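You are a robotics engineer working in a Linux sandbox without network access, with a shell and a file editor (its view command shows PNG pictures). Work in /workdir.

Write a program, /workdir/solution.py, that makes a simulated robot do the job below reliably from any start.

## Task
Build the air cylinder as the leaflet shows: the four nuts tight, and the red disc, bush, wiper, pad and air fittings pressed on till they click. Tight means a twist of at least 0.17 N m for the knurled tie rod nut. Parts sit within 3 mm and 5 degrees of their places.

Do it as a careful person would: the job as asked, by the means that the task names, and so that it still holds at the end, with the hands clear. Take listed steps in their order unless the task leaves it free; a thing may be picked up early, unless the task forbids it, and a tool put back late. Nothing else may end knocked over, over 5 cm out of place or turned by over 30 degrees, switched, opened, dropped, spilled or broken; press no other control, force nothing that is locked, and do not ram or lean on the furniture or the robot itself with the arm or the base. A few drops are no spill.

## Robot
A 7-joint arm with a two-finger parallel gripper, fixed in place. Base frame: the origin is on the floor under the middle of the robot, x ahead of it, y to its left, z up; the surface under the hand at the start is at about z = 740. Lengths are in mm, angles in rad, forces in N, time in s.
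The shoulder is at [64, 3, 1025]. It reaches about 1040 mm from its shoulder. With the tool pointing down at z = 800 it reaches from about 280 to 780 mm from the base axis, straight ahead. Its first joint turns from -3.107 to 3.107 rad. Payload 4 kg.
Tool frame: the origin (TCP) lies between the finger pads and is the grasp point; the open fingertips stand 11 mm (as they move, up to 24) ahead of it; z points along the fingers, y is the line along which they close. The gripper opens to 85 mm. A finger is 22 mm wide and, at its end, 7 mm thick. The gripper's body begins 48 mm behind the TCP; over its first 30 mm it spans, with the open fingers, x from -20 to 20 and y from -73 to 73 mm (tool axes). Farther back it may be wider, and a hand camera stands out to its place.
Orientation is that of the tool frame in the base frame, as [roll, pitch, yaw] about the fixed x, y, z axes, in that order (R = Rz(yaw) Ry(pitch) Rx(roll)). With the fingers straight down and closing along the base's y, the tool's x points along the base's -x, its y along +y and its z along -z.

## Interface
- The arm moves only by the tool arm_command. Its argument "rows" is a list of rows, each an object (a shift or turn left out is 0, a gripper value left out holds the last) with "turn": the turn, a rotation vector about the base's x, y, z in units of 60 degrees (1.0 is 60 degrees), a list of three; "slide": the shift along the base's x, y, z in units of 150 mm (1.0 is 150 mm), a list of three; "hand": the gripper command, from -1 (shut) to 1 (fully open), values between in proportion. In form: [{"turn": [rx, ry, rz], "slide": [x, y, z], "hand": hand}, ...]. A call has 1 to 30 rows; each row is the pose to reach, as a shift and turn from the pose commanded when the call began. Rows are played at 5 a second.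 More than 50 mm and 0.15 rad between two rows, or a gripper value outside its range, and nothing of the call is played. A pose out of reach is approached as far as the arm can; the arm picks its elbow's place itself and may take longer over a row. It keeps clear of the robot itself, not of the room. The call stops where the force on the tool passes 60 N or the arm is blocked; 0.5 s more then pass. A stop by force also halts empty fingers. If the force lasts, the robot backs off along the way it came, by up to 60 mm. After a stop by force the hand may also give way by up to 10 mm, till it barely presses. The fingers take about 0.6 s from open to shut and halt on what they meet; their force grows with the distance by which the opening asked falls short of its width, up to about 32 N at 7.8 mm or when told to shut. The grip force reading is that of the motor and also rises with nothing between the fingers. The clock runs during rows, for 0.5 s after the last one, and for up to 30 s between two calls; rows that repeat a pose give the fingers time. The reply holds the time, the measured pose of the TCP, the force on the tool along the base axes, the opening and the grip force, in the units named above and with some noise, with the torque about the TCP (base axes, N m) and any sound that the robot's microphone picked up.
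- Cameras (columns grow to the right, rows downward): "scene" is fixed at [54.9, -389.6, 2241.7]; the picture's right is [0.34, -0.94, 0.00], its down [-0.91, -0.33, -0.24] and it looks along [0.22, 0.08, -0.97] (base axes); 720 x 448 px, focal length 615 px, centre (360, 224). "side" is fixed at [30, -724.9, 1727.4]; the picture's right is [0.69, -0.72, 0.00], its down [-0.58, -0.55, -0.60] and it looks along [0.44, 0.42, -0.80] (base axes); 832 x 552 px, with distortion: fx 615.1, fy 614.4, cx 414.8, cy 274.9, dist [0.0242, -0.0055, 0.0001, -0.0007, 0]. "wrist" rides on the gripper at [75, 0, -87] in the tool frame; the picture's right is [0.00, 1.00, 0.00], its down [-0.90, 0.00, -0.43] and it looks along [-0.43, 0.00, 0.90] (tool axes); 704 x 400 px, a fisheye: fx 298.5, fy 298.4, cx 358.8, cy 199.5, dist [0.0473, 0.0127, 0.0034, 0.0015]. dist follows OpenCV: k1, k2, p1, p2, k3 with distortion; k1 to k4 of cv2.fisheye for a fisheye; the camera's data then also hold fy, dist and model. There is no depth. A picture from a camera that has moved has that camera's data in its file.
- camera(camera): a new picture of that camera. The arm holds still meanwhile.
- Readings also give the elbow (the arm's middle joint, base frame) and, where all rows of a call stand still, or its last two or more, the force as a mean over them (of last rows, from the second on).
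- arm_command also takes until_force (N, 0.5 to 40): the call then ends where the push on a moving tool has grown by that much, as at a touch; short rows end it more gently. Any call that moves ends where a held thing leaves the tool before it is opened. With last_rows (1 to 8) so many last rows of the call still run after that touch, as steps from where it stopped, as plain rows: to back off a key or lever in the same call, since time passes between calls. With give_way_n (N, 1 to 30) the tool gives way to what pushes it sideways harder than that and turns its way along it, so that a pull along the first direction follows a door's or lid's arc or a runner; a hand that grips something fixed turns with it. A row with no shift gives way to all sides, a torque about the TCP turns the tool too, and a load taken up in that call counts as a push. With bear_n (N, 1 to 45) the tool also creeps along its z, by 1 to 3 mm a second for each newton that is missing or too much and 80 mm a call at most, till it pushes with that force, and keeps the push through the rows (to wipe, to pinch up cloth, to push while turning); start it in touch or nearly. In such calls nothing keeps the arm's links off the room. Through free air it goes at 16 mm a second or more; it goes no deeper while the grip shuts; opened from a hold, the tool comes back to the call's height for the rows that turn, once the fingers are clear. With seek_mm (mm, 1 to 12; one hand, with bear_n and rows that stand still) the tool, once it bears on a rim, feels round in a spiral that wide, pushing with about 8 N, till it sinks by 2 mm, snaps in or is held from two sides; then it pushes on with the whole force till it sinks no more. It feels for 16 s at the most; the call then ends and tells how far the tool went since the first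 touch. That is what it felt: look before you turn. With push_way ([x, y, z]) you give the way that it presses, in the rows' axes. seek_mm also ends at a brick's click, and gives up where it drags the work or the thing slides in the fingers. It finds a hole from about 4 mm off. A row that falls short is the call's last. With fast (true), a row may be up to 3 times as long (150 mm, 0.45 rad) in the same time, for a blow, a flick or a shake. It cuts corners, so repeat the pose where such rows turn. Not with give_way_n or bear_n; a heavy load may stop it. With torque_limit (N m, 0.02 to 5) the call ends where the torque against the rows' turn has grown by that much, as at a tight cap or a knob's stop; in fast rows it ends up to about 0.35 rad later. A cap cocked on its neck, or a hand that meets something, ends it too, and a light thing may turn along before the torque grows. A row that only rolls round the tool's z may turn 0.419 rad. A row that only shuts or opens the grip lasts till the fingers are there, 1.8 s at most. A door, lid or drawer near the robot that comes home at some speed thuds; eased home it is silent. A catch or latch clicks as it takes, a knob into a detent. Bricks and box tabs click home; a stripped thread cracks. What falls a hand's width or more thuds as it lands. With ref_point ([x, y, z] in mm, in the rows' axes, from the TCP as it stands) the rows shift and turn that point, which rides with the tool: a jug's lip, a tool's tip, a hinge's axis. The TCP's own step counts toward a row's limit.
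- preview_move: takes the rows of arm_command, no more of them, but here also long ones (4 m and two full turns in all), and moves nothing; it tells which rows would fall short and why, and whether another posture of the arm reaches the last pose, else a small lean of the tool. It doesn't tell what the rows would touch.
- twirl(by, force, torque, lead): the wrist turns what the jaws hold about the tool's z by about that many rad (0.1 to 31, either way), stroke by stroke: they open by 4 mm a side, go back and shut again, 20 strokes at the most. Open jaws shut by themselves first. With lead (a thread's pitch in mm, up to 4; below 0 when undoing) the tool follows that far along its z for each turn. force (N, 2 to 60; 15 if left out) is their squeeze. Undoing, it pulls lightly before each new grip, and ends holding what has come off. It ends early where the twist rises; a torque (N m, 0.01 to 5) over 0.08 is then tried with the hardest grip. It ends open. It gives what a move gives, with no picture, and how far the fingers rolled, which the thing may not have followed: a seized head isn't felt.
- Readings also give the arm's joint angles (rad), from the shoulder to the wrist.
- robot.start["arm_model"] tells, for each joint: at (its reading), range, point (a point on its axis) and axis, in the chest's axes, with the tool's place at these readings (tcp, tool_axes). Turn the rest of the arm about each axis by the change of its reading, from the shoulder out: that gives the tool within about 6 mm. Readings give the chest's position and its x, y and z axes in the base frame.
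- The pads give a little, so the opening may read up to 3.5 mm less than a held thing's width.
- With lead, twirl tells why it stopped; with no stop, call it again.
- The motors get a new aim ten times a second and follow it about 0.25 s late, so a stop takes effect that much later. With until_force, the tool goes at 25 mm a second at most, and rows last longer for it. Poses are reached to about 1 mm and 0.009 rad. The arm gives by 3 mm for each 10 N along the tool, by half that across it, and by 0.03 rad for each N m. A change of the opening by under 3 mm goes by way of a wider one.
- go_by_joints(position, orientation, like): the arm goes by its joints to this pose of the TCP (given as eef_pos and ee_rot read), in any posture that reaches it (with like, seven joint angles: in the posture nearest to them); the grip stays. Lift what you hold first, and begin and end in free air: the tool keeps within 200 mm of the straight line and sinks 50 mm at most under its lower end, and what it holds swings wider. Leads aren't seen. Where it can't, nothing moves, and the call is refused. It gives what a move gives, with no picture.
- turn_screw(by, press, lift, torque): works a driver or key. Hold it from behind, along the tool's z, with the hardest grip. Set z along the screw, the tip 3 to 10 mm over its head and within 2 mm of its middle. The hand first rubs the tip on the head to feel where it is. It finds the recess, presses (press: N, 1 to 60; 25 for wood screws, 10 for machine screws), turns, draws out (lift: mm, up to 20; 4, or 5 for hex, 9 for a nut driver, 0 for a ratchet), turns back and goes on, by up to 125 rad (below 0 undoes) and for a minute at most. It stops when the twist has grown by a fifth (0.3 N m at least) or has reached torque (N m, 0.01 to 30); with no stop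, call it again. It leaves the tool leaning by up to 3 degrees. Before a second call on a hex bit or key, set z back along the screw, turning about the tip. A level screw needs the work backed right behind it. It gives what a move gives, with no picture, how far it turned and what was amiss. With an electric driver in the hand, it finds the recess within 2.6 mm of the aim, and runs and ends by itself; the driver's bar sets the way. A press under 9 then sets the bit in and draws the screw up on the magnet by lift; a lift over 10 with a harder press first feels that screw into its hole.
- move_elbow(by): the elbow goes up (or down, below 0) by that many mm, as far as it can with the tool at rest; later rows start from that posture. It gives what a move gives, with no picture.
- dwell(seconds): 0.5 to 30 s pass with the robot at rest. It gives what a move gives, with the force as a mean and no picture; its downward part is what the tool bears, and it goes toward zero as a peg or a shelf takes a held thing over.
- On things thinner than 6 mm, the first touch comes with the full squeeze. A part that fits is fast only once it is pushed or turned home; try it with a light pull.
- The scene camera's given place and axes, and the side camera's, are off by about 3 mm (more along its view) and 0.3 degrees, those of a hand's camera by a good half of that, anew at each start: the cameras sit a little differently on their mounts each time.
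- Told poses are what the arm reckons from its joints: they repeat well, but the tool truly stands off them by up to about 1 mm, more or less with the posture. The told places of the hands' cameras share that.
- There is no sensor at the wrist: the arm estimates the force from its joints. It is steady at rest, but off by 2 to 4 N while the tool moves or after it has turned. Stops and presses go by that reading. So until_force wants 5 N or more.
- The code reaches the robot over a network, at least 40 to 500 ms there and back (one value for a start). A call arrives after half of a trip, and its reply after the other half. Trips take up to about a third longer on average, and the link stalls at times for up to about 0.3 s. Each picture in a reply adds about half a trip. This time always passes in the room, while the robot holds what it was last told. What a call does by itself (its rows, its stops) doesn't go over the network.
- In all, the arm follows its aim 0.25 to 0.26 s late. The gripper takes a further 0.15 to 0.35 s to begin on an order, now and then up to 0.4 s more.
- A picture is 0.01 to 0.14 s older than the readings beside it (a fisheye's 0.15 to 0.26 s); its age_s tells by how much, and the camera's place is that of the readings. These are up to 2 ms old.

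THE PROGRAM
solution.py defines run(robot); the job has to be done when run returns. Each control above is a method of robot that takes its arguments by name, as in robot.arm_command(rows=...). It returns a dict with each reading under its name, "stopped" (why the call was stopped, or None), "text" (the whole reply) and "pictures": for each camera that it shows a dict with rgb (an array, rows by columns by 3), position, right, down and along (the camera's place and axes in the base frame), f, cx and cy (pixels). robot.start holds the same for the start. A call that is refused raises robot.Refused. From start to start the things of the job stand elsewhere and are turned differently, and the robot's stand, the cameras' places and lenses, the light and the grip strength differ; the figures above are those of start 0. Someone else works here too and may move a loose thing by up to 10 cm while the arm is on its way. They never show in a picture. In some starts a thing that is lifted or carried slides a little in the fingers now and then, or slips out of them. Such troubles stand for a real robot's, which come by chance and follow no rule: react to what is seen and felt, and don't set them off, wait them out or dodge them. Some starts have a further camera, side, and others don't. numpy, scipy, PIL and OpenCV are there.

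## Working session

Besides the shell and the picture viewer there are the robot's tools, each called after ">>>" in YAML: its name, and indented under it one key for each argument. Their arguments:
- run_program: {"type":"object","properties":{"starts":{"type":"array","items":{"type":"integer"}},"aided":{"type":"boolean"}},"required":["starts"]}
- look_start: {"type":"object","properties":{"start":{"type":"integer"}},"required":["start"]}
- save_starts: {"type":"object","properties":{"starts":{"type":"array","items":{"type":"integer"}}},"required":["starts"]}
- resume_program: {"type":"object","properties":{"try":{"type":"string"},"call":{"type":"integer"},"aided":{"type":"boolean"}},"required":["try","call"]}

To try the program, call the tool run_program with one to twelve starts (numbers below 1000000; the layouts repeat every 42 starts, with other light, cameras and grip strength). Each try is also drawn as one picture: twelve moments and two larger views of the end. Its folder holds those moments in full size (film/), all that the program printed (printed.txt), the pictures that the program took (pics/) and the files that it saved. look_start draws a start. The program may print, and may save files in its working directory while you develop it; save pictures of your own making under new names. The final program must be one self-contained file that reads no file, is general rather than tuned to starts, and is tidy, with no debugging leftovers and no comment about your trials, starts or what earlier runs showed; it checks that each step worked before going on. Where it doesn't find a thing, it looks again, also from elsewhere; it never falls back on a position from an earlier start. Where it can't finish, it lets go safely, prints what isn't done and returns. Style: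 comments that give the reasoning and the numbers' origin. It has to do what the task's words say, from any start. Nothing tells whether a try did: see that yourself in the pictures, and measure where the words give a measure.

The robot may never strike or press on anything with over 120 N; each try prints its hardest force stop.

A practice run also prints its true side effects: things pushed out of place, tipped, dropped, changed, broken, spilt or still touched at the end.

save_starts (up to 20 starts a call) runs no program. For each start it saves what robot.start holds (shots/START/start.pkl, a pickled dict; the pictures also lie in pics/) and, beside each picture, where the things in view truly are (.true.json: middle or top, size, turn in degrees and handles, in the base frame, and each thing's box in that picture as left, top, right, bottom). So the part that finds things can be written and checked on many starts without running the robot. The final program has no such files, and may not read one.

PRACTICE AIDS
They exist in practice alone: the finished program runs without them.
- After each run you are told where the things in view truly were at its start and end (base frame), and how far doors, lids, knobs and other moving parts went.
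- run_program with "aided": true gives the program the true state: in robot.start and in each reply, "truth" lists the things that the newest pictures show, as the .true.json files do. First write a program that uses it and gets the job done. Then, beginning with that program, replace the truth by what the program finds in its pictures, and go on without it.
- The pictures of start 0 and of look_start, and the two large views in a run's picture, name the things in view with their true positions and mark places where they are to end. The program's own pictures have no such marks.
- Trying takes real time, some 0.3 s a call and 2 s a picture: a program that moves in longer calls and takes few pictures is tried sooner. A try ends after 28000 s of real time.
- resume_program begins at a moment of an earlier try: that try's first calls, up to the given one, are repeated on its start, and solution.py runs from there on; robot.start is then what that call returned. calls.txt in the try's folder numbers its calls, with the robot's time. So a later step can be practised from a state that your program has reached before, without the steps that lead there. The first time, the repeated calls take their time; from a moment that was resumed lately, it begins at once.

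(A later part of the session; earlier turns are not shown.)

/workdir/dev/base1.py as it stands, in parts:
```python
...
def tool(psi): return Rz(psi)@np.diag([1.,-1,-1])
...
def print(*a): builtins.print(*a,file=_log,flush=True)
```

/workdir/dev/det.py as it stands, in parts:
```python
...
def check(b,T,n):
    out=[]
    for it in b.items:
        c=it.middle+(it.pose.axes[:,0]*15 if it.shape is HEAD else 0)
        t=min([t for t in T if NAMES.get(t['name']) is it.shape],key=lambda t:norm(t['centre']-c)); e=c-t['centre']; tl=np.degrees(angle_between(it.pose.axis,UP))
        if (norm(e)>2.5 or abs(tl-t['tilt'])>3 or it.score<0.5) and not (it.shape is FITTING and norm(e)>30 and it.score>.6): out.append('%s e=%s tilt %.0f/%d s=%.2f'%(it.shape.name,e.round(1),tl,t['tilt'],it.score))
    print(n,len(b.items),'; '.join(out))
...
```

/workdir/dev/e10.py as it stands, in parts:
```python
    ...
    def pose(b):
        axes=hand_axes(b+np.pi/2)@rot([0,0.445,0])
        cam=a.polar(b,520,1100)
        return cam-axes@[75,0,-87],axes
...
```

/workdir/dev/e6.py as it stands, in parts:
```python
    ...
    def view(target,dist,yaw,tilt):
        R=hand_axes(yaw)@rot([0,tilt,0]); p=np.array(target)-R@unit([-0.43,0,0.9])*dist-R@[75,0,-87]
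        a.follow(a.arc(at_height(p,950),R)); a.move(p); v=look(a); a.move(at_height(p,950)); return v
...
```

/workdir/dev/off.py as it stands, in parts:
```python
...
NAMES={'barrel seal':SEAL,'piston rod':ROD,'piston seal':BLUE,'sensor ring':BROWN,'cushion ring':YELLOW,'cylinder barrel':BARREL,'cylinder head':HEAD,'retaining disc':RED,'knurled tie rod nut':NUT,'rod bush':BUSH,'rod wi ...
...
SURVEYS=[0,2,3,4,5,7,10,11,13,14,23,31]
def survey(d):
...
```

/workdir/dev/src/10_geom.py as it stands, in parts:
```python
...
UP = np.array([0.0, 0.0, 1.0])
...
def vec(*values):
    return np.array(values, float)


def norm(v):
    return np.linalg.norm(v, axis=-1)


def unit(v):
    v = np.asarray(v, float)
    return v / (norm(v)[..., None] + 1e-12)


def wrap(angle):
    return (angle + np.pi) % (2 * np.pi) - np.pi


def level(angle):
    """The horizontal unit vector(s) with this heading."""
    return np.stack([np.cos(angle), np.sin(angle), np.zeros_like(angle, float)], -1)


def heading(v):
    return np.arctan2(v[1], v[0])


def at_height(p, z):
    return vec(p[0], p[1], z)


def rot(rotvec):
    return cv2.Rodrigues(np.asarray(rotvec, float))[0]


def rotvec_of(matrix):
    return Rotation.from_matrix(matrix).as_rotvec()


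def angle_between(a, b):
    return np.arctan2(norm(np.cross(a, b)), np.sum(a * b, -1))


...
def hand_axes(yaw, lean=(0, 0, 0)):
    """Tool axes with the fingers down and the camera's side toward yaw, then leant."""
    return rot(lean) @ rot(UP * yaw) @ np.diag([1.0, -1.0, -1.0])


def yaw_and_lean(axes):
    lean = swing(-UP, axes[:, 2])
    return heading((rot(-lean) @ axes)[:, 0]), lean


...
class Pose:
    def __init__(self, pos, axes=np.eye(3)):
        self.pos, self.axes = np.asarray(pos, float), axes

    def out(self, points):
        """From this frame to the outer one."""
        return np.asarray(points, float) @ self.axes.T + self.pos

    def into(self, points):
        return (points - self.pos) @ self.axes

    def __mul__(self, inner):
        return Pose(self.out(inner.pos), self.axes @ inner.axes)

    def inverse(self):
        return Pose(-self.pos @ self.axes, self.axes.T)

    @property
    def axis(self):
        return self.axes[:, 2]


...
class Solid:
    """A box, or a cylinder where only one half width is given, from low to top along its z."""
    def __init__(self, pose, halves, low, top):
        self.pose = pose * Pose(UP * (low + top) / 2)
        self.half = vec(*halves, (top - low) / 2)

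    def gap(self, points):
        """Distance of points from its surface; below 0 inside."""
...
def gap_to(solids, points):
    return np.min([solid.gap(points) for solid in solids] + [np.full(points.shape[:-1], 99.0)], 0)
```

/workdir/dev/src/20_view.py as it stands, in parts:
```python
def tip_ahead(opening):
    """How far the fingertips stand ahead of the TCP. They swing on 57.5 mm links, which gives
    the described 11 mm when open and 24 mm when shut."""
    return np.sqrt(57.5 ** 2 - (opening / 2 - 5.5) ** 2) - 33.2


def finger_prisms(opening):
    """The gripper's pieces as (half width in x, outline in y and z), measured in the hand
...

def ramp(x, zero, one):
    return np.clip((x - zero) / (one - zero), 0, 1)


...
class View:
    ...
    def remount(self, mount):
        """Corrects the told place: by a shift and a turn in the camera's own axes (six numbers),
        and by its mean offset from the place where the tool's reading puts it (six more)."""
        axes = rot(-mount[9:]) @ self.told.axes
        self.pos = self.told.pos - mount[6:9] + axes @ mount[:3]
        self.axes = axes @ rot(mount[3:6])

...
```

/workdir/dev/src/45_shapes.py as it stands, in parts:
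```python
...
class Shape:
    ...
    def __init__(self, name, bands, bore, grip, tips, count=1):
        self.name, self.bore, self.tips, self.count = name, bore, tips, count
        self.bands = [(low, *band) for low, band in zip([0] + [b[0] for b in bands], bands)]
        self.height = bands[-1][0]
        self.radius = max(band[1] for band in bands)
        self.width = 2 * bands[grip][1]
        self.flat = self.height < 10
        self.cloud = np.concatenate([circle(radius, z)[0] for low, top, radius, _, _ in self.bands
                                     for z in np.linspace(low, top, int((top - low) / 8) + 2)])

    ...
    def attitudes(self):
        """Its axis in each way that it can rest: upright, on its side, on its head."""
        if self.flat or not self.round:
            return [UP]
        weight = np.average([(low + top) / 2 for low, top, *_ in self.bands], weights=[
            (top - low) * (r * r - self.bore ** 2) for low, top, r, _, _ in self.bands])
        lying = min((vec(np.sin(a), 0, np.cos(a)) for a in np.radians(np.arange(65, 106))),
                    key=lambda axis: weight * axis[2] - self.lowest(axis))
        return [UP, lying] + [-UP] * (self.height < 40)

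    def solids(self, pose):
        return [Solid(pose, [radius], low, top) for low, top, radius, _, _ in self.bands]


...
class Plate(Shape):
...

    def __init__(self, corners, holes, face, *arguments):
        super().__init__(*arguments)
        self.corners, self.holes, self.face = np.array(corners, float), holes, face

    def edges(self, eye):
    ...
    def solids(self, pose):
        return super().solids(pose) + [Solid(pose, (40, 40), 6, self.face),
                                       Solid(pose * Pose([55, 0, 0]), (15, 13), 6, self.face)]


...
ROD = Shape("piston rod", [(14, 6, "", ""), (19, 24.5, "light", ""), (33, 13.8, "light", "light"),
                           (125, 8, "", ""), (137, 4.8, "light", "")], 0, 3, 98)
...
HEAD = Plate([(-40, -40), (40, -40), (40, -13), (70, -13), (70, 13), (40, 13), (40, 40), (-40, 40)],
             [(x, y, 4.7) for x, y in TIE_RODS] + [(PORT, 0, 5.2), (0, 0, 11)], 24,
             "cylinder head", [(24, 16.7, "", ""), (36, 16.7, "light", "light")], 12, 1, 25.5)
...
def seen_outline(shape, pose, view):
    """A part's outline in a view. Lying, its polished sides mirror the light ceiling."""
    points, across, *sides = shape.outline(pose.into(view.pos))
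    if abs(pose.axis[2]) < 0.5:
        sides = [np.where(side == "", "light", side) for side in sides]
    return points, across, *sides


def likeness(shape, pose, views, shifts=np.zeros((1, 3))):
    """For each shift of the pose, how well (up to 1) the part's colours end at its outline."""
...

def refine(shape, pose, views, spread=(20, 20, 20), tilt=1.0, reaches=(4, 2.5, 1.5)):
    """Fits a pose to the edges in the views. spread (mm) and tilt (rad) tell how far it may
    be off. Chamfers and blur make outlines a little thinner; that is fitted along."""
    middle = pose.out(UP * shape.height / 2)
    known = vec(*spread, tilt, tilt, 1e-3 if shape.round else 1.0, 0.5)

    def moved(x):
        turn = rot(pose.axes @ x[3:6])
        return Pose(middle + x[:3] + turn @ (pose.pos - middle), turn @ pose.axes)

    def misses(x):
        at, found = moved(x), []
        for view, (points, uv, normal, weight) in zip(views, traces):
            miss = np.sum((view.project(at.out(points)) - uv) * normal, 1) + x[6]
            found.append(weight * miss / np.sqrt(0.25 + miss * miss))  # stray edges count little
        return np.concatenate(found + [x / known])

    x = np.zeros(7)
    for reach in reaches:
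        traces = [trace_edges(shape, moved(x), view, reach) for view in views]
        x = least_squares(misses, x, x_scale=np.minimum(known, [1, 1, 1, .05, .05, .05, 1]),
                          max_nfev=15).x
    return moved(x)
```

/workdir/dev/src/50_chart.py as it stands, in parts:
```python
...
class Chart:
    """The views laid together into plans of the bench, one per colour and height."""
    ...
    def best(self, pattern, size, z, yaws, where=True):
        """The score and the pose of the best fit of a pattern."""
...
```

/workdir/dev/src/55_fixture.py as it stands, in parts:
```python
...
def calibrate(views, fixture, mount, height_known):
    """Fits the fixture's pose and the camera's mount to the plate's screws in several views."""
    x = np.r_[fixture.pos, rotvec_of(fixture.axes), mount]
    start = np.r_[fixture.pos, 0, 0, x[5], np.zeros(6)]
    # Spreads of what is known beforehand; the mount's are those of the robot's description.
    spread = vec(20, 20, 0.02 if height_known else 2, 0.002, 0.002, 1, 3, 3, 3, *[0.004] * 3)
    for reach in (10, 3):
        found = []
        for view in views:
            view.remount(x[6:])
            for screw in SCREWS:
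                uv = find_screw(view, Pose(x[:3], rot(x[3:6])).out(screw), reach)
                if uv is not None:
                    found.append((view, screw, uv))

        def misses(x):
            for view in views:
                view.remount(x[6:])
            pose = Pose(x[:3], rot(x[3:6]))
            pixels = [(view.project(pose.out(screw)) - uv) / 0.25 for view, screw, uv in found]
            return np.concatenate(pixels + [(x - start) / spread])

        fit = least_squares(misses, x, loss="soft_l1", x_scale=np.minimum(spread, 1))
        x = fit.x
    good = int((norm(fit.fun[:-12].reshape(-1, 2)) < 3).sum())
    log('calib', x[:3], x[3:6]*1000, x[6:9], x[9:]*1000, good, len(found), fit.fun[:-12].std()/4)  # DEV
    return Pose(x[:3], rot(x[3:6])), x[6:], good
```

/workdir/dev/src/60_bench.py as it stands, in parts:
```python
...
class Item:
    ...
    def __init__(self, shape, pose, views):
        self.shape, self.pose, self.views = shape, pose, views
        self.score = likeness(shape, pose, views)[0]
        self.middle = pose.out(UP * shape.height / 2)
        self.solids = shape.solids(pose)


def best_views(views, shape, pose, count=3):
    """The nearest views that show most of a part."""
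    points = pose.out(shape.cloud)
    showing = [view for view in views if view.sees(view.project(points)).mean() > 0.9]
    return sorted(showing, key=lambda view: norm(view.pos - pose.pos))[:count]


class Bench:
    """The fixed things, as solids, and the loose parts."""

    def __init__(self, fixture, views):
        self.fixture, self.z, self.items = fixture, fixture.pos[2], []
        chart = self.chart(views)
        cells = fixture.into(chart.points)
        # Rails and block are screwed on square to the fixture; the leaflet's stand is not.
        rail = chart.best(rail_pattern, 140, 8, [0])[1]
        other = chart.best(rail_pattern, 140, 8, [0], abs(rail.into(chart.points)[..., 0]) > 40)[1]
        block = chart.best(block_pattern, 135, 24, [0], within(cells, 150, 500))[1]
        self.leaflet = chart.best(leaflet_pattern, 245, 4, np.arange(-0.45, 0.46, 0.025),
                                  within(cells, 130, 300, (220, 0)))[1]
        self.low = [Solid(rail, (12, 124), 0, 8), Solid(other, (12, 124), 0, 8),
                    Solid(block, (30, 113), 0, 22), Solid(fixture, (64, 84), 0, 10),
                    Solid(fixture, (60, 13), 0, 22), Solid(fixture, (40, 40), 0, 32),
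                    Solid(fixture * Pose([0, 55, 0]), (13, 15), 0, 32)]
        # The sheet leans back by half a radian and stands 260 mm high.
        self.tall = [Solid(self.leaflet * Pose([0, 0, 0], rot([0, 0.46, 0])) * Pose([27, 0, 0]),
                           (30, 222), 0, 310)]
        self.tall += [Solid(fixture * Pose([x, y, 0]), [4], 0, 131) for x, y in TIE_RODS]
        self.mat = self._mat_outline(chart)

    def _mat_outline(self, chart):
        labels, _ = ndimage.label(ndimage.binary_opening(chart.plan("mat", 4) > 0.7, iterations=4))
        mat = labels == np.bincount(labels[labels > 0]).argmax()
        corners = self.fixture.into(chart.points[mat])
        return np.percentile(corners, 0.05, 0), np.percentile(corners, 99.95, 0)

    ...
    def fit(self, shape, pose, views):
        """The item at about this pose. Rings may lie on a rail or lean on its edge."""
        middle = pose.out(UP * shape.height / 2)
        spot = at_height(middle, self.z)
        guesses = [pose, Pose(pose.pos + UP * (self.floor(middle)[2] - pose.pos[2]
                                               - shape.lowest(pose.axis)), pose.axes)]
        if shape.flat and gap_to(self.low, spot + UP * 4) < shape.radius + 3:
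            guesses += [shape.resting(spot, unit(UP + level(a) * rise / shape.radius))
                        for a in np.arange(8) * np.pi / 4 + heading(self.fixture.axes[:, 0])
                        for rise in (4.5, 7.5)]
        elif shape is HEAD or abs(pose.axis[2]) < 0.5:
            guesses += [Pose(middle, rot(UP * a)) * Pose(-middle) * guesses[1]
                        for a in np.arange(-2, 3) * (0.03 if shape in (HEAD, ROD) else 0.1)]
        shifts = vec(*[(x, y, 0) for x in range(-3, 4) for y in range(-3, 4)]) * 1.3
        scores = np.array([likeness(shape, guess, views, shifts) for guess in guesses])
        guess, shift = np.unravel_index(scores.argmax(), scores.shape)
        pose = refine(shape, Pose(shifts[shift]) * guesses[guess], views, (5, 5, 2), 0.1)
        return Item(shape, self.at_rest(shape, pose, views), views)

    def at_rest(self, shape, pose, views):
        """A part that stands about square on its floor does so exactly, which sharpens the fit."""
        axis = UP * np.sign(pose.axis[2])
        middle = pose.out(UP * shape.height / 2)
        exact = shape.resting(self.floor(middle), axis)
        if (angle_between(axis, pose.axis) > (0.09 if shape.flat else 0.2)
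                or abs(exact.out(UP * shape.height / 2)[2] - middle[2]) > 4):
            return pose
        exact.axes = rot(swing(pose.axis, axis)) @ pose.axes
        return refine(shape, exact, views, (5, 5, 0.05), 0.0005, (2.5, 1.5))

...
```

View /tmp/a.png

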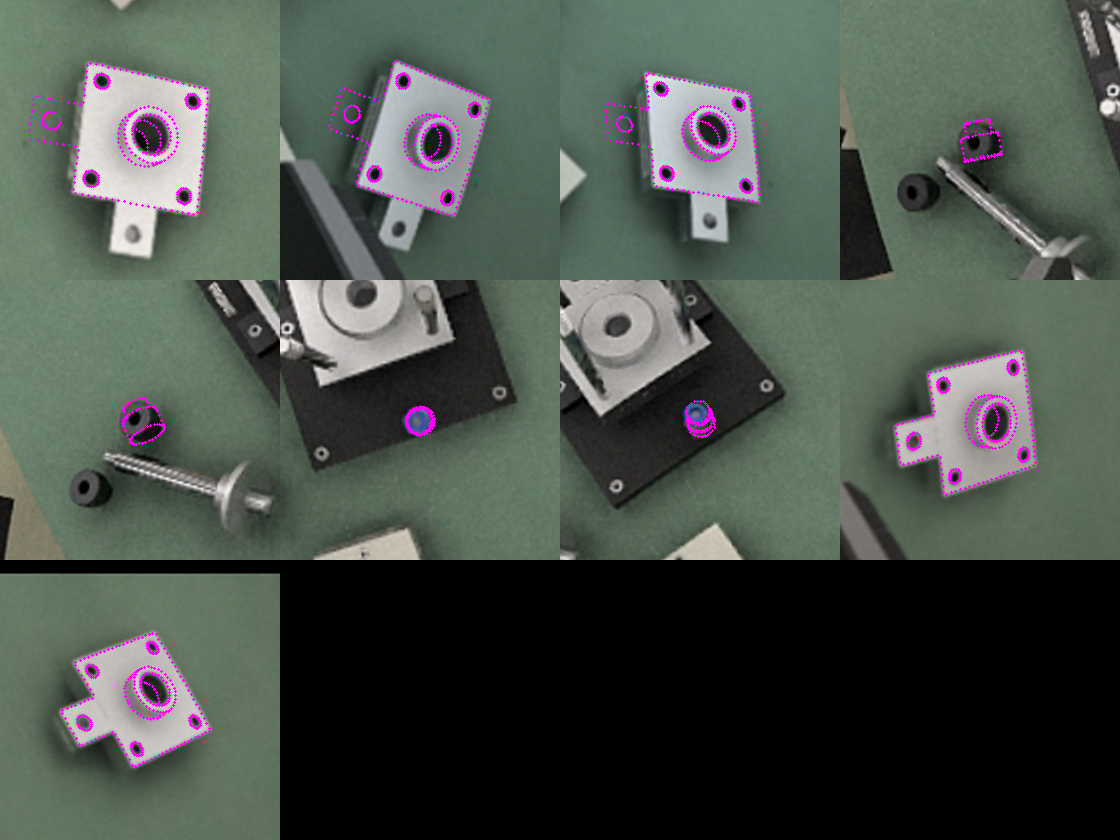

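```bash
cd /workdir/dev; python - <<'E'
p='src/60_bench.py'; s=open(p).read()
s=s.replace('''        elif shape is HEAD or abs(pose.axis[2]) < 0.5:
            guesses += [Pose(middle, rot(UP * a)) * Pose(-middle) * guesses[1]
                        for a in np.arange(-2, 3) * (0.03 if shape in (HEAD, ROD) else 0.1)]
''','''        elif shape is HEAD or abs(pose.axis[2]) < 0.5:
            guesses += [Pose(middle, rot(UP * (a + b))) * Pose(-middle) * guesses[1]
                        for a in np.arange(-2, 3) * (0.03 if shape in (HEAD, ROD) else 0.1)
                        for b in np.arange(4 if shape is HEAD else 1) * np.pi / 2]
''')
open(p,'w').write(s)
p='src/45_shapes.py'; s=open(p).read()
s=s.replace('''    if abs(pose.axis[2]) < 0.5:
        sides = [np.where(side == "", "light", side) for side in sides]
    return points, across, *sides
''','''    if abs(pose.axis[2]) < 0.5:
        flank = (abs(across[:, 2]) < 0.02) & ((sides[0] == "") != (sides[1] == ""))
        points = np.where(flank[:, None], points * [0.7, 0.7, 1], points)
        sides = [np.where(side == "", "light", side) for side in sides]
    return points, across, *sides
''').replace('''"""A part's outline in a view. Lying, its polished sides mirror the light ceiling."""''','''"""A part's outline in a view. Lying, its polished sides mirror the light ceiling where they
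    face upward, which is 0.7 of their width, and the mat beyond."""''')
open(p,'w').write(s)
p='det.py'; s=open(p).read()
s=s.replace("norm(e)>2.5 or abs(tl-t['tilt'])>3","norm(e)>6 or abs(tl-t['tilt'])>6")
open(p,'w').write(s)
E
(OMP_NUM_THREADS=1 python det.py x 0 2 3 4 5 7 > /tmp/d1 2>&1 &  OMP_NUM_THREADS=1 python det.py x 10 11 13 14 23 31 > /tmp/d2 2>&1; wait); cat /tmp/d1 /tmp/d2
```

```text
0 (3+9s) 17 piston rod e=[ 2.2 -1.4 -2.7] tilt 102/99 s=0.44; retaining disc e=[ 1.1 -0.3 -1.6] tilt 9/0 s=0.85
2 (3+6s) 17 rod wiper ring e=[1.6 0.7 0.3] tilt 7/0 s=0.87
3 (3+10s) 17 
4 (3+7s) 17 piston rod e=[-0.6 -2.   1.3] tilt 100/99 s=0.47; cushion ring e=[ 2.  -0.5  0. ] tilt 0/0 s=0.44
5 (3+9s) 17 
7 (3+8s) 17 retaining disc e=[ 3.6 -2.5 -0.9] tilt 11/0 s=0.81; cushion ring e=[ 3.3 -1.6 -0.4] tilt 16/0 s=0.73
10 (3+7s) 17 piston rod e=[-3.6 -1.5  0.8] tilt 100/99 s=0.48
11 (3+8s) 17 piston rod e=[-1.   2.   1.9] tilt 100/99 s=0.43; tie rod nut e=[1.2 2.  1.5] tilt 94/0 s=0.51
13 (3+10s) 17 
14 (3+4s) 17 
23 (3+12s) 17 retaining disc e=[-0.5 -0.1  0.2] tilt 7/0 s=0.81; cushion ring e=[-1.   0.1  1. ] tilt 8/0 s=0.70
31 (3+11s) 17 
```

```bash
cd /workdir/dev; W=190 ./lg ../runs/012_start22 | sed -n '/PICK piston rod/,/PICK sensor/p' | head -48; W=200 ./lg ../runs/020_start22 | sed -n '/PICK rod bush/,$p' | grep -E "until|TRUTH|PICK|lowered"
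```

```text
PICK piston rod
  #19 8  [370.2, -54.2, 899.5] yaw 1.578 lean 0.004 0.002 F [0.9, -0.1, 2.8] o 28.5 0.2 t 135.2  
  #21 2  [370.4, -56.1, 910.0] yaw 1.569 lean -0.000 -0.006 F [2.0, -0.4, 1.1] o 28.5 0.1 t 137.4  
  #23 6  [369.7, -56.4, 861.0] yaw 1.569 lean -0.000 -0.004 F [1.6, -0.8, 2.3] o 28.5 0.2 t 140.5  
  #24 2  [369.9, -56.4, 861.3] yaw 1.569 lean -0.000 -0.006 F [1.9, -0.9, 2.4] o 16.0 18.6 t 142.3  
held prior [ -0.2    0.   122.73] [ 0.  0. -1.]
held [ -0.61  -0.31 122.94] [  -0.      5.51 -999.98] [0.77]
  #26 4  [369.5, -56.8, 890.5] yaw 1.569 lean -0.000 -0.006 F [-0.6, -0.9, -0.8] o 16.0 18.2 t 144.9  
  #27 10  [510.3, -51.1, 998.3] yaw 1.569 lean -0.000 -0.001 F [0.9, 0.1, -0.5] o 16.0 18.6 t 147.9  
held [  0.17   0.09 122.83] [   1.18   -3.57 -999.99] [0.5]
  #29 2  [510.1, -51.1, 998.3] yaw 1.569 lean -0.000 -0.001 F [0.4, 0.5, -0.7] o 16.0 18.6 t 150.2  
  #30 2  [509.9, -51.8, 1000.0] yaw 1.569 lean -0.000 -0.001 F [0.8, 0.4, -1.5] o 16.0 18.4 t 151.7  
  #31 2  [508.7, -51.3, 998.0] yaw 1.569 lean -0.000 -0.001 F [1.7, 0.1, -1.1] o 16.0 18.6 t 153.2  
  #32 2  [509.0, -51.4, 999.4] yaw 1.569 lean -0.000 -0.001 F [1.7, 0.3, -2.0] o 16.0 18.5 t 154.6  
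  #33 2  [509.5, -51.3, 997.1] yaw 1.569 lean -0.000 -0.001 F [1.2, -0.2, -0.6] o 16.0 18.5 t 156.0  
  #34 22 {'until_force': 6} [509.9, -51.2, 888.7] yaw 1.569 lean -0.000 -0.001 F [1.9, -0.2, -1.0] o 16.0 18.9 t 161.3  
lowered False [ 0.52 -0.14 25.57]
TRUTH piston rod [ 0.  1. 96.] foot 28.0 tilt 0 yaw 90.0
  #36 2  [510.0, -51.2, 889.4] yaw 1.569 lean -0.000 -0.001 F [0.8, -0.5, 2.4] o 30.4 0.0 t 164.0  
  #37 3  [509.4, -50.6, 940.3] yaw 1.569 lean -0.000 -0.001 F [0.2, -1.7, -0.1] o 30.4 0.1 t 165.6  
TRUTH piston rod [ 0.  0. 95.] foot 27.0 tilt 0 yaw 90.0
PICK piston seal
  #39 11  [665.1, 144.0, 899.6] yaw 1.569 lean -0.000 -0.001 F [0.9, 0.4, 1.4] o 61.6 0.0 t 169.7  
  #41 5  [664.5, 143.9, 778.9] yaw 1.569 lean 0.000 0.002 F [0.3, -0.8, 0.8] o 61.1 0.0 t 172.5  
  #43 3  [665.1, 144.0, 762.4] yaw 1.569 lean -0.000 -0.001 F [-1.7, 0.0, 1.0] o 61.6 0.0 t 174.9  
  #44 2  [665.1, 144.1, 762.4] yaw 1.569 lean -0.000 -0.001 F [-2.0, 0.5, 0.6] o 49.3 18.7 t 176.8  
held prior [-0.16  0.   22.08] [ 0.  0. -1.]
held [ 0.4  -0.26 22.14] [    0.45    -0.01 -1000.  ] [0.93]
  #46 4  [664.8, 144.3, 792.4] yaw 1.569 lean -0.000 -0.001 F [0.2, -1.7, 0.4] o 49.3 18.9 t 179.4  
  #47 16  [509.5, -51.0, 933.9] yaw 1.569 lean -0.000 -0.001 F [-0.3, -0.3, 0.9] o 49.3 18.7 t 183.6  
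held [-0.59  0.28 22.02] [   3.32   -8.3  -999.96] [0.97]
  #49 2  [509.8, -50.9, 934.4] yaw 1.569 lean -0.000 -0.001 F [0.0, 0.0, 0.8] o 49.3 19.0 t 185.9  
  #50 2  [509.0, -50.6, 936.5] yaw 1.569 lean -0.000 -0.001 F [-0.1, -0.3, 0.3] o 49.3 18.6 t 187.3  
  #51 2  [508.8, -50.5, 933.7] yaw 1.569 lean 0.000 0.002 F [-0.9, -0.9, -0.2] o 49.3 18.7 t 188.7  
  #52 2  [509.3, -50.3, 936.3] yaw 1.569 lean -0.000 -0.001 F [-0.3, -0.5, -0.1] o 49.3 18.9 t 190.1  
  #53 23 {'until_force': 6} [510.1, -50.3, 855.9] yaw 1.569 lean -0.000 -0.004 F [-0.1, 1.8, 0.7] o 49.3 19.2 t 194.8 stopped in row 18: FORCE 
lowered True [ 0.92  0.   93.58]
  #54 2  [508.9, -50.6, 857.7] yaw 1.574 lean -0.002 0.006 F [-0.2, 0.2, 1.9] o 49.3 18.7 t 196.2  
  #55 2  [510.4, -50.0, 859.7] yaw 1.575 lean 0.002 -0.008 F [-0.6, 0.5, 0.6] o 49.3 18.8 t 197.6  
  #56 2  [510.6, -50.2, 858.3] yaw 1.566 lean 0.002 -0.007 F [-0.3, -0.4, 1.2] o 49.3 19.0 t 199.0  
  #57 2  [510.8, -50.3, 859.3] yaw 1.566 lean 0.002 -0.007 F [-1.0, -0.3, 0.5] o 49.3 18.7 t 200.4  
  #58 2  [510.7, -50.2, 857.3] yaw 1.565 lean -0.007 -0.004 F [0.4, 1.1, 1.9] o 49.3 19.0 t 201.8  
  #59 2  [510.0, -50.1, 859.6] yaw 1.566 lean -0.005 -0.004 F [1.1, 0.5, 0.1] o 49.3 19.3 t 203.2  
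TRUTH piston seal [  0.   1. 101.] foot 97.0 tilt 0 yaw -87.0
  #61 2  [510.0, -50.1, 859.5] yaw 1.566 lean -0.005 -0.004 F [1.4, 0.6, 0.6] o 57.3 0.1 t 206.2  
TRUTH piston seal [ 0.  0. 52.] foot 48.0 tilt 0 yaw -93.0
  #63 4  [509.9, -50.4, 940.4] yaw 1.566 lean -0.004 -0.002 F [0.3, -0.4, 0.5] o 57.3 0.1 t 208.8  
TRUTH piston seal [ 0.  0. 52.] foot 48.0 tilt 0 yaw -93.0
PICK rod bush
  #263 13 {'until_force': 6} [509.6, -48.6, 908.4] yaw -1.573 lean 0.002 -0.002 F [-3.0, 2.0, 0.6] o 27.2 18.9 t 1253.2 stopped in row 12: FORCE 
lowered True [ -0.25   0.69 127.02]
TRUTH rod bush [  0.   0. 140.] foot 128.0 tilt 1 yaw 47.0
  #265 4 {'until_force': 10} [509.8, -49.0, 907.9] yaw -1.571 lean 0.003 -0.004 F [0.1, 0.2, -2.5] o 26.9 18.4 t 1255.6 stopped in row 3: FORCE 
lowered True [  0.04   0.33 126.52]
TRUTH rod bush [  0.   0. 141.] foot 129.0 tilt 1 yaw 45.0
  #267 4 {'until_force': 15} [509.5, -48.7, 893.6] yaw -1.569 lean 0.002 0.001 F [-3.5, 2.0, 6.7] o 26.9 18.3 t 1258.2  
lowered False [ -0.43   0.58 112.22]
TRUTH rod bush [ -1.   1. 128.] foot 116.0 tilt 1 yaw 45.0
  #269 1 {'until_force': 20} [509.5, -48.7, 893.6] yaw -1.569 lean 0.002 0.001 F [-3.8, 3.0, 8.7] o 26.9 19.0 t 1260.2  
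lowered False [ -0.43   0.58 112.22]
TRUTH rod bush [ -1.   1. 128.] foot 116.0 tilt 1 yaw 45.0
TRUTH rod bush [ -1.   0. 127.] foot 115.0 tilt 0 yaw 45.0
PICK rod wiper ring
  #285 9 {'until_force': 6} [510.8, -49.3, 913.8] yaw -1.573 lean 0.001 -0.002 F [-0.5, 0.6, -2.2] o 27.5 18.3 t 1289.8 stopped in row 8: FORCE 
lowered True [  0.6    0.23 147.93]
TRUTH rod wiper ring [  1.   0. 153.] foot 148.0 tilt 3 yaw 158.0
  #287 4 {'until_force': 10} [511.0, -49.1, 913.1] yaw -1.573 lean 0.001 -0.002 F [1.1, -0.3, 0.7] o 28.0 18.8 t 1292.1 stopped in row 3: FORCE 
lowered True [  0.8    0.43 147.23]
TRUTH rod wiper ring [  1.   0. 153.] foot 147.0 tilt 6 yaw 160.0
  #289 4 {'until_force': 15} [509.4, -48.7, 900.9] yaw -1.574 lean 0.004 -0.001 F [-3.2, 1.8, 10.5] o 27.2 18.3 t 1294.6  ['heard: snap, snap']
lowered False [ -0.83   0.91 135.03]
TRUTH rod wiper ring [ -1.   1. 142.] foot 138.0 tilt 0 yaw 163.0
TRUTH rod wiper ring [ -1.   1. 142.] foot 138.0 tilt 0 yaw 163.0
PICK pressure pad
  #313 6 {'until_force': 6} [509.6, -49.7, 925.4] yaw -1.568 lean -0.002 0.000 F [0.7, 0.7, 0.8] o 39.7 17.2 t 1335.6 stopped in row 6: FORCE ['heard: snap']
lowered True [ -0.55   0.59 150.21]
TRUTH pressure pad [  0.   0. 163.] foot 151.0 tilt 0 yaw 88.0
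TRUTH pressure pad [  0.   0. 163.] foot 151.0 tilt 0 yaw 88.0
PICK air fitting
  #329 7 {'until_force': 6} [510.8, -108.3, 899.6] yaw -1.569 lean -0.002 -0.004 F [-0.8, -0.5, 1.0] o 14.1 21.4 t 1364.8 stopped in row 6: FORCE 
lowered True [  0.96 -57.93 117.85]
TRUTH air fitting [  1. -59. 132.] foot 117.0 tilt 2 yaw -104.0
  #331 3 {'until_force': 10} [510.5, -108.2, 899.3] yaw -1.569 lean -0.002 -0.007 F [-0.7, 0.3, -0.9] o 14.1 21.2 t 1367.1 stopped in row 3: FORCE 
lowered True [  0.79 -57.83 117.55]
TRUTH air fitting [  0. -59. 132.] foot 118.0 tilt 1 yaw -104.0
  #333 3 {'until_force': 15} [510.2, -108.2, 897.0] yaw -1.569 lean 0.002 0.002 F [0.4, 2.2, 1.2] o 14.1 21.8 t 1369.6 stopped in row 3: FORCE 
lowered True [  0.15 -57.66 115.25]
TRUTH air fitting [  0. -58. 132.] foot 117.0 tilt 1 yaw -104.0
  #335 3 {'until_force': 20} [510.2, -108.2, 897.0] yaw -1.569 lean 0.002 0.001 F [-0.3, -0.9, 1.1] o 14.1 21.3 t 1372.2 stopped in row 3: FORCE 
lowered True [  0.19 -57.66 115.25]
TRUTH air fitting [  0. -58. 132.] foot 117.0 tilt 1 yaw -104.0
TRUTH air fitting [ -1. -57. 125.] foot 110.0 tilt 0 yaw -101.0
```

```bash
cd /workdir/dev; cp -r src src_old1; cat > src/30_arm.py <<'E'
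# ---------------------------------------------------------------------------------------------
# The arm
# ---------------------------------------------------------------------------------------------

class Setback(Exception):
    """A step did not go as meant; the caller may put things right and try again."""


class Arm:
    """Moves by poses. `tool` is the measured pose. Rows count from the commanded one, which the
    robot doesn't tell; it is kept here as `aim`, and learnt anew after every stop."""

    def __init__(self, robot):
        self.robot = robot
        self.opening_asked = 85.0
        self.sounds = ""
        self._take(robot.start)
        self._forget_aim()
        model = robot.start["arm_model"]
        points = np.array(model["point"]) + robot.start["chest position"]
        self.shoulder = at_height(points[0], points[1][2])
        self.upper = norm(points[3] - points[1])
        self.fore = norm(points[5] - points[3])
        self.hand = norm(np.array(model["tcp"]) - model["point"][5])
        self.limits = np.array(model["range"])

    def _take(self, reply):
        self.tool = Pose(reply["eef_pos"], Rotation.from_euler("xyz", reply["ee_rot"]).as_matrix())
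        self.joints = reply["joint angles"]
        self.opening = reply["opening"]
        self.stopped = reply["stopped"] or ""
        self.sounds += reply.get("heard") or ""

    def _forget_aim(self):
        self.aim, self.agreed = self.tool, 0

    def _learn_aim(self):
        """Free moves end up to 0.6 mm off at random, so their running mean is the aim's error."""
        self.agreed = 1 if norm(self.tool.pos - self.aim.pos) > 1.6 else min(self.agreed + 1, 6)
        self.aim = self.aim.toward(self.tool, 1 / self.agreed)

    def call(self, control, **arguments):
        try:
            reply = getattr(self.robot, control)(**arguments)
        except self.robot.Refused as refusal:
            raise Setback(f"the robot refused a move: {refusal}")
        if control != "camera":
            self._take(reply)
        return reply

    def wrist(self, pose):
        return pose.out(-UP * self.hand)

    def posture(self, pose, margin=0.12):
        """Joint angles with the elbow straight up, or None where the pose is out of reach."""
        wrist = self.wrist(pose) - self.shoulder
        a, b, d = self.upper, self.fore, norm(wrist)
        if not a - b < d < a + b - 80 * margin:
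            return None
        bend = np.arccos((d * d - a * a - b * b) / (2 * a * b))
        lift = angle_between(wrist, UP) - np.arctan2(b * np.sin(bend), a + b * np.cos(bend))
        forearm = rot(UP * heading(wrist)) @ rot([0, lift + bend, 0])
        m = forearm.T @ pose.axes @ np.diag([-1, -1, 1])
        joints = vec(heading(wrist), lift, 0, bend, -np.arctan2(m[1, 2], m[0, 2]),
                     np.arccos(np.clip(m[2, 2], -1, 1)), -np.arctan2(m[2, 1], -m[2, 0]))
        inside = (joints > self.limits[:, 0] + margin) & (joints < self.limits[:, 1] - margin)
        return joints if inside.all() else None

    def bearing(self, pos):
        return heading(pos - self.shoulder)

    def radius(self, pos):
        return norm((pos - self.shoulder)[..., :2])

    def polar(self, bearing, radius, z):
        return at_height(self.shoulder + radius * level(bearing), z)

    def play(self, poses, opening=None, **options):
        """Sends poses as rows, 30 to a call. False if a call was stopped or fell short."""
        if opening is not None:
            self.opening_asked = float(np.clip(opening, 0, 85))
        for first in range(0, len(poses), 30):
            batch = poses[first:first + 30]
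            rows = [{"slide": ((pose.pos - self.aim.pos) / 150).tolist(),
                     "turn": (self.aim.turn_to(pose) / (np.pi / 3)).tolist(),
                     "hand": self.opening_asked / 42.5 - 1} for pose in batch]
            reply = self.call("arm_command", rows=rows, **options)
            self.aim = batch[-1]
            if self.stopped or "out of reach" in reply["text"] or "bear_n" in options:
                self._forget_aim()
                return False
        return True

    def line(self, end, step=45.0, start=None):
        """Poses along a straight line; a row may be 50 mm and 0.15 rad long at most."""
        start = start or self.aim
        count = int(max(norm(end.pos - start.pos) / step, norm(start.turn_to(end)) / 0.14)) + 1
        return [start.toward(end, (k + 1) / count) for k in range(count)]

    def coordinates(self, pose):
        """Bearing, radius, height, yaw and lean. The yaw lies within half a turn of the outward
        direction, as the last joint's range does, so no way between two crosses its end."""
        yaw, lean = yaw_and_lean(pose.axes)
        outward = self.bearing(self.wrist(pose))
        return vec(self.bearing(pose.pos), self.radius(pose.pos), pose.pos[2],
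                   wrap(yaw - outward) + outward, *lean)

    def arc(self, end):
        """Poses round the robot's axis."""
        a, b = self.coordinates(self.aim), self.coordinates(end)
        d = b - a
        length = norm(vec(d[0] * max(a[1], b[1]), d[1], d[2]))
        count = int(max(length / 42, (abs(d[3]) + norm(d[4:])) / 0.135)) + 1
        return [Pose(self.polar(*c[:3]), hand_axes(c[3], c[4:]))
                for c in np.linspace(a, b, count + 1)[1:]]

    def follow(self, poses, opening=None):
        """Plays a way through free air and rests at its end, so that a picture may follow."""
        if not self.play(poses + poses[-1:], opening):
            raise Setback(f"the arm did not get through ({self.stopped or 'out of reach'})")
        self._learn_aim()

    def move(self, pose, step=45.0, opening=None):
        self.follow(self.line(pose, step), opening)

    def settle(self, pose):
        """The arm ignores errors under 0.6 mm. So a pose is taken anew, a little higher or
        lower each time, until it is hit closely enough sideways."""
        for attempt in range(6):
            if norm((pose.pos - self.tool.pos)[:2]) < 0.35 + 0.03 * attempt:
                break
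            self.move(pose.shifted(UP * (2.0, 0.0, 1.5, -0.5)[attempt % 4]))

    def set_opening(self, opening):
        self.play([self.aim] * 2, opening)

    def touch(self, pose, force=6):
        """Moves toward a pose at 25 mm/s; True if it met something on the way. The force reading
        is off by up to 4 N in motion, so 6 N is the lightest sure touch."""
        met = not self.play(self.line(pose, 5.0), until_force=force)
        if "left the tool" in self.stopped:
            raise Setback("the part slipped out of the fingers")
        return met

    def straighten(self, pose):
        """Goes to a pose by the joints, so that the elbow ends straight up."""
        self.call("go_by_joints", position=pose.pos.tolist(), like=self.posture(pose, 0).tolist(),
                  orientation=Rotation.from_matrix(pose.axes).as_euler("xyz").tolist())
        self._forget_aim()

    def twirl(self, **arguments):
        self.call("twirl", **arguments)
        self._forget_aim()
        self.opening_asked = self.opening


E
python - <<'E'
p='src/10_geom.py'; s=open(p).read()
s=s.replace('''    """Tool axes with the fingers down and the camera's side toward yaw, then leant."""
    return rot(lean) @ rot(UP * yaw) @ np.diag([1.0, -1.0, -1.0])
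''','''    """Tool axes with the fingers down and the camera toward x, then leant, then turned by yaw."""
    return rot(UP * yaw) @ rot(lean) @ np.diag([1.0, -1.0, -1.0])
''').replace('''    return heading((rot(-lean) @ axes)[:, 0]), lean
''','''    yaw = heading((rot(-lean) @ axes)[:, 0])
    return yaw, rot(-UP * yaw) @ lean
''').replace('''    @property
    def axis(self):''','''    def shifted(self, by):
        return Pose(self.pos + by, self.axes)

    def backed(self, distance):
        return self.shifted(-self.axis * distance)

    def turned(self, turn, about):
        return Pose(about, rot(turn)) * self.shifted(-about)

    def turn_to(self, other):
        return rotvec_of(other.axes @ self.axes.T)

    def toward(self, other, share):
        return Pose(self.pos + (other.pos - self.pos) * share,
                    rot(self.turn_to(other) * share) @ self.axes)

    @property
    def axis(self):''').replace('''        self.half = vec(*halves, (top - low) / 2)
''','''        self.half = vec(*halves, (top - low) / 2)
        self.size = norm(self.half)
''').replace('''    return np.min([solid.gap(points) for solid in solids] + [np.full(points.shape[:-1], 99.0)], 0)
''','''    """Distance of each point from the nearest solid, up to 99 mm."""
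    low, high = points.reshape(-1, 3).min(0), points.reshape(-1, 3).max(0)
    near = [s for s in solids if norm(s.pose.pos - s.pose.pos.clip(low, high)) < s.size + 99]
    return np.min([solid.gap(points) for solid in near] + [np.full(points.shape[:-1], 99.0)], 0)
''')
open(p,'w').write(s)

p='src/20_view.py'; s=open(p).read()
s=s.replace('''def ramp(x''','''def hand_cloud(opening):
    """Points all over the gripper, the wrist behind it and the camera, in the tool's frame."""
    points = [(x, *yz) for half, outline in finger_prisms(opening) for x in (-half, 0, half)
              for a, b in zip(outline, np.roll(outline, 1, 0))
              for yz in np.linspace(a, b, int(norm(b - a) / 7) + 1, endpoint=False)]
    points += [42 * level(a * np.pi / 6) - UP * z for a in range(12) for z in range(80, 360, 25)]
    points += [(x, y, z) for x in range(40, 101, 15) for y in range(-30, 31, 15)
               for z in (-72, -100, -130)]
    return vec(*points)


def ramp(x''')
open(p,'w').write(s)

p='src/45_shapes.py'; s=open(p).read()
s=s.replace('''        self.width = 2 * bands[grip][1]
''','''        self.grip, self.width = self.bands[grip][:2], 2 * bands[grip][1]
        self.balance = np.average([(low + top) / 2 for low, top, *_ in self.bands], weights=[
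            (top - low) * (r * r - bore * bore) for low, top, r, _, _ in self.bands])
''').replace('''        weight = np.average([(low + top) / 2 for low, top, *_ in self.bands], weights=[
            (top - low) * (r * r - self.bore ** 2) for low, top, r, _, _ in self.bands])
''','').replace("key=lambda axis: weight * axis[2]","key=lambda axis: self.balance * axis[2]")
s=s.replace('''holes, face

    def edges''','''holes, face
        self.cloud = np.concatenate([points for points, _ in self.edges(UP)] + [self.cloud])

    def edges''')
s=s.replace('''tilt=1.0, reaches=(4, 2.5, 1.5)):
    """Fits a pose to the edges in the views. spread (mm) and tilt (rad) tell how far it may
    be off. Chamfers and blur make outlines a little thinner; that is fitted along."""''','''tilt=1.0, reaches=(4, 2.5, 1.5),
           axes=np.eye(3)):
    """Fits a pose to the edges in the views. spread (mm, along the axes) and tilt (rad) tell how
    far it may be off. Chamfers and blur make outlines a little thinner; that is fitted along."""''')
s=s.replace('''        turn = rot(pose.axes @ x[3:6])
        return Pose(middle + x[:3] + turn @ (pose.pos - middle), turn @ pose.axes)
''','''        return pose.turned(pose.axes @ x[3:6], middle).shifted(axes @ x[:3])
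''')
open(p,'w').write(s)

p='src/55_fixture.py'; s=open(p).read()
s=s.replace("rotvec_of(fixture.axes), mount]","rotvec_of(fixture.axes), mount[:6]]").replace("view.remount(x[6:])","view.remount(np.r_[x[6:], mount[6:]])").replace("x[6:], good\n","np.r_[x[6:], mount[6:]], good\n")
open(p,'w').write(s)

p='src/60_bench.py'; s=open(p).read()
s=s.replace('''            guesses += [Pose(middle, rot(UP * (a + b))) * Pose(-middle) * guesses[1]''','''            guesses += [guesses[1].turned(UP * (a + b), middle)''')
s=s.replace('''        self.solids = shape.solids(pose)

''','''        self.solids = shape.solids(pose)
        self.lying = abs(pose.axis[2]) < 0.5

    def grips(self, lean):
        """Tool poses that hold the part across its axis, leant so far about the closing line."""
        shape, axis, (low, top) = self.shape, self.pose.axis, self.shape.grip
        across = unit(np.cross(UP, axis)) if abs(axis[2]) < 0.999 else self.pose.axes[:, 0]
        # Each hold: a height on the axis, how far the tips sink past it, and the closing line.
        if self.lying:
            down = np.cross(across, axis)
            holds = [(height, min(shape.width / 2 - 1.2, 14), across * side) for side in (1, -1)
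                     for height in ((shape.tips + top) / 2, np.clip(shape.balance, low + 3, top))]
        else:
            down = -axis * np.sign(axis[2])
            hold = (top, top - shape.tips) if axis[2] > 0 else (low, top - low - 1)
            holds = [(*hold, rot(axis * k * np.pi / 12) @ across) for k in range(24)]
        # A leaning fingertip has one corner deepest. It goes only so far past the part's middle
        # that the tip's edge still covers three quarters of the depth there.
        corner, turn = vec(-11 * np.sign(lean), 0, tip_ahead(shape.width)), rot([0, lean, 0])
        for height, sink, closing in holds:
            past = np.sign(lean) * min(11 * np.cos(lean), 0.25 * sink / (abs(np.tan(lean)) + 1e-9))
            axes = np.column_stack([np.cross(closing, down), closing, down])
            yield (Pose(self.pose.out(UP * height), axes)
                   * Pose(vec(-past, 0, sink) - turn @ corner, turn))

''')
s=s.replace('''        self.mat = self._mat_outline(chart)
''','''        self.mat = self._mat_outline(chart)
        # A partition stands along the bench's far edge.
        self.tall.append(Solid(fixture * Pose([self.mat[1][0] + 60, 0, 0]), (50, 900), 0, 600))
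''')
s=s.replace('''        if (angle_between(axis, pose.axis) > (0.09 if shape.flat else 0.2)
''','''        may_lean = gap_to(self.low, at_height(middle, self.z + 4)) < shape.radius + 3
        if (angle_between(axis, pose.axis) > (0.09 if may_lean else 0.25)
''')
open(p,'w').write(s)
E
cat > /tmp/y.py <<'E'
exec(open('/workdir/dev/off.py').read())
for n in SURVEYS:
    V,T=survey(n)
    s,F=Chart(V,Pose([400,0,740]),(450,800)).best(fixture_pattern,130,16,np.arange(-1.2,1.21,0.1))
    F=Pose(F.pos,rot(UP*round(heading(F.axes[:,0])/np.pi*4)*np.pi/4))
    b=Bench(F,V); P=F.into(np.array([t['centre'] for t in T if t['name'] in NAMES]))
    print(n,F.pos,b.mat[0][:2],b.mat[1][:2],P.min(0)[:2],P.max(0)[:2],F.into(b.leaflet.pos)[:2])
E
python /tmp/y.py; python mont.py 2 0.8 - ../shots/2/pics/*scene.png ../shots/11/pics/*scene.png ../start0/pics/000_side.png ../shots/13/pics/*scene.png
```

```text
0 [ 462. -198.  740.] [-250. -642.] [420. 648.] [-194. -343.] [205. 346.] [194.  54.]
2 [538. 256. 740.] [-250. -648.] [420. 648.] [-210.01 -428.51] [113.84 342.95] [188. -54.]
3 [ 460. -148.  740.] [-248. -646.] [420. 646.] [-189. -317.] [152. 366.] [200.  62.]
4 [466. 394. 740.] [-250. -646.] [420. 646.] [-181.73 -403.05] [163.34 368.4 ] [192.  60.]
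5 [458.   4. 740.] [-248. -650.] [420. 642.] [-209. -302.] [186. 363.] [202.  -6.]
7 [538. 252. 740.] [-252. -640.] [420. 646.] [-202.94 -437.7 ] [178.19 315.37] [176. -54.]
10 [ 508. -150.  740.] [-250. -640.] [420. 644.] [-172. -381.] [190. 290.] [180. -92.]
11 [ 324. -394.  740.] [-248. -636.] [420. 642.] [-197.28 -418.61] [142.13 347.19] [172.  26.]
13 [502. 290. 740.] [-250. -644.] [420. 648.] [-200.11 -422.14] [187.38 350.02] [220.  34.]
14 [464. 398. 740.] [-252. -646.] [420. 644.] [-178.19 -408.71] [219.2  361.33] [208.  80.]
23 [508. -98. 740.] [-248. -644.] [420. 644.] [-190. -349.] [155. 349.] [198.  -4.]
31 [468. 394. 740.] [-250. -644.] [420. 646.] [-181.73 -400.93] [164.76 325.98] [208.  48.]
```

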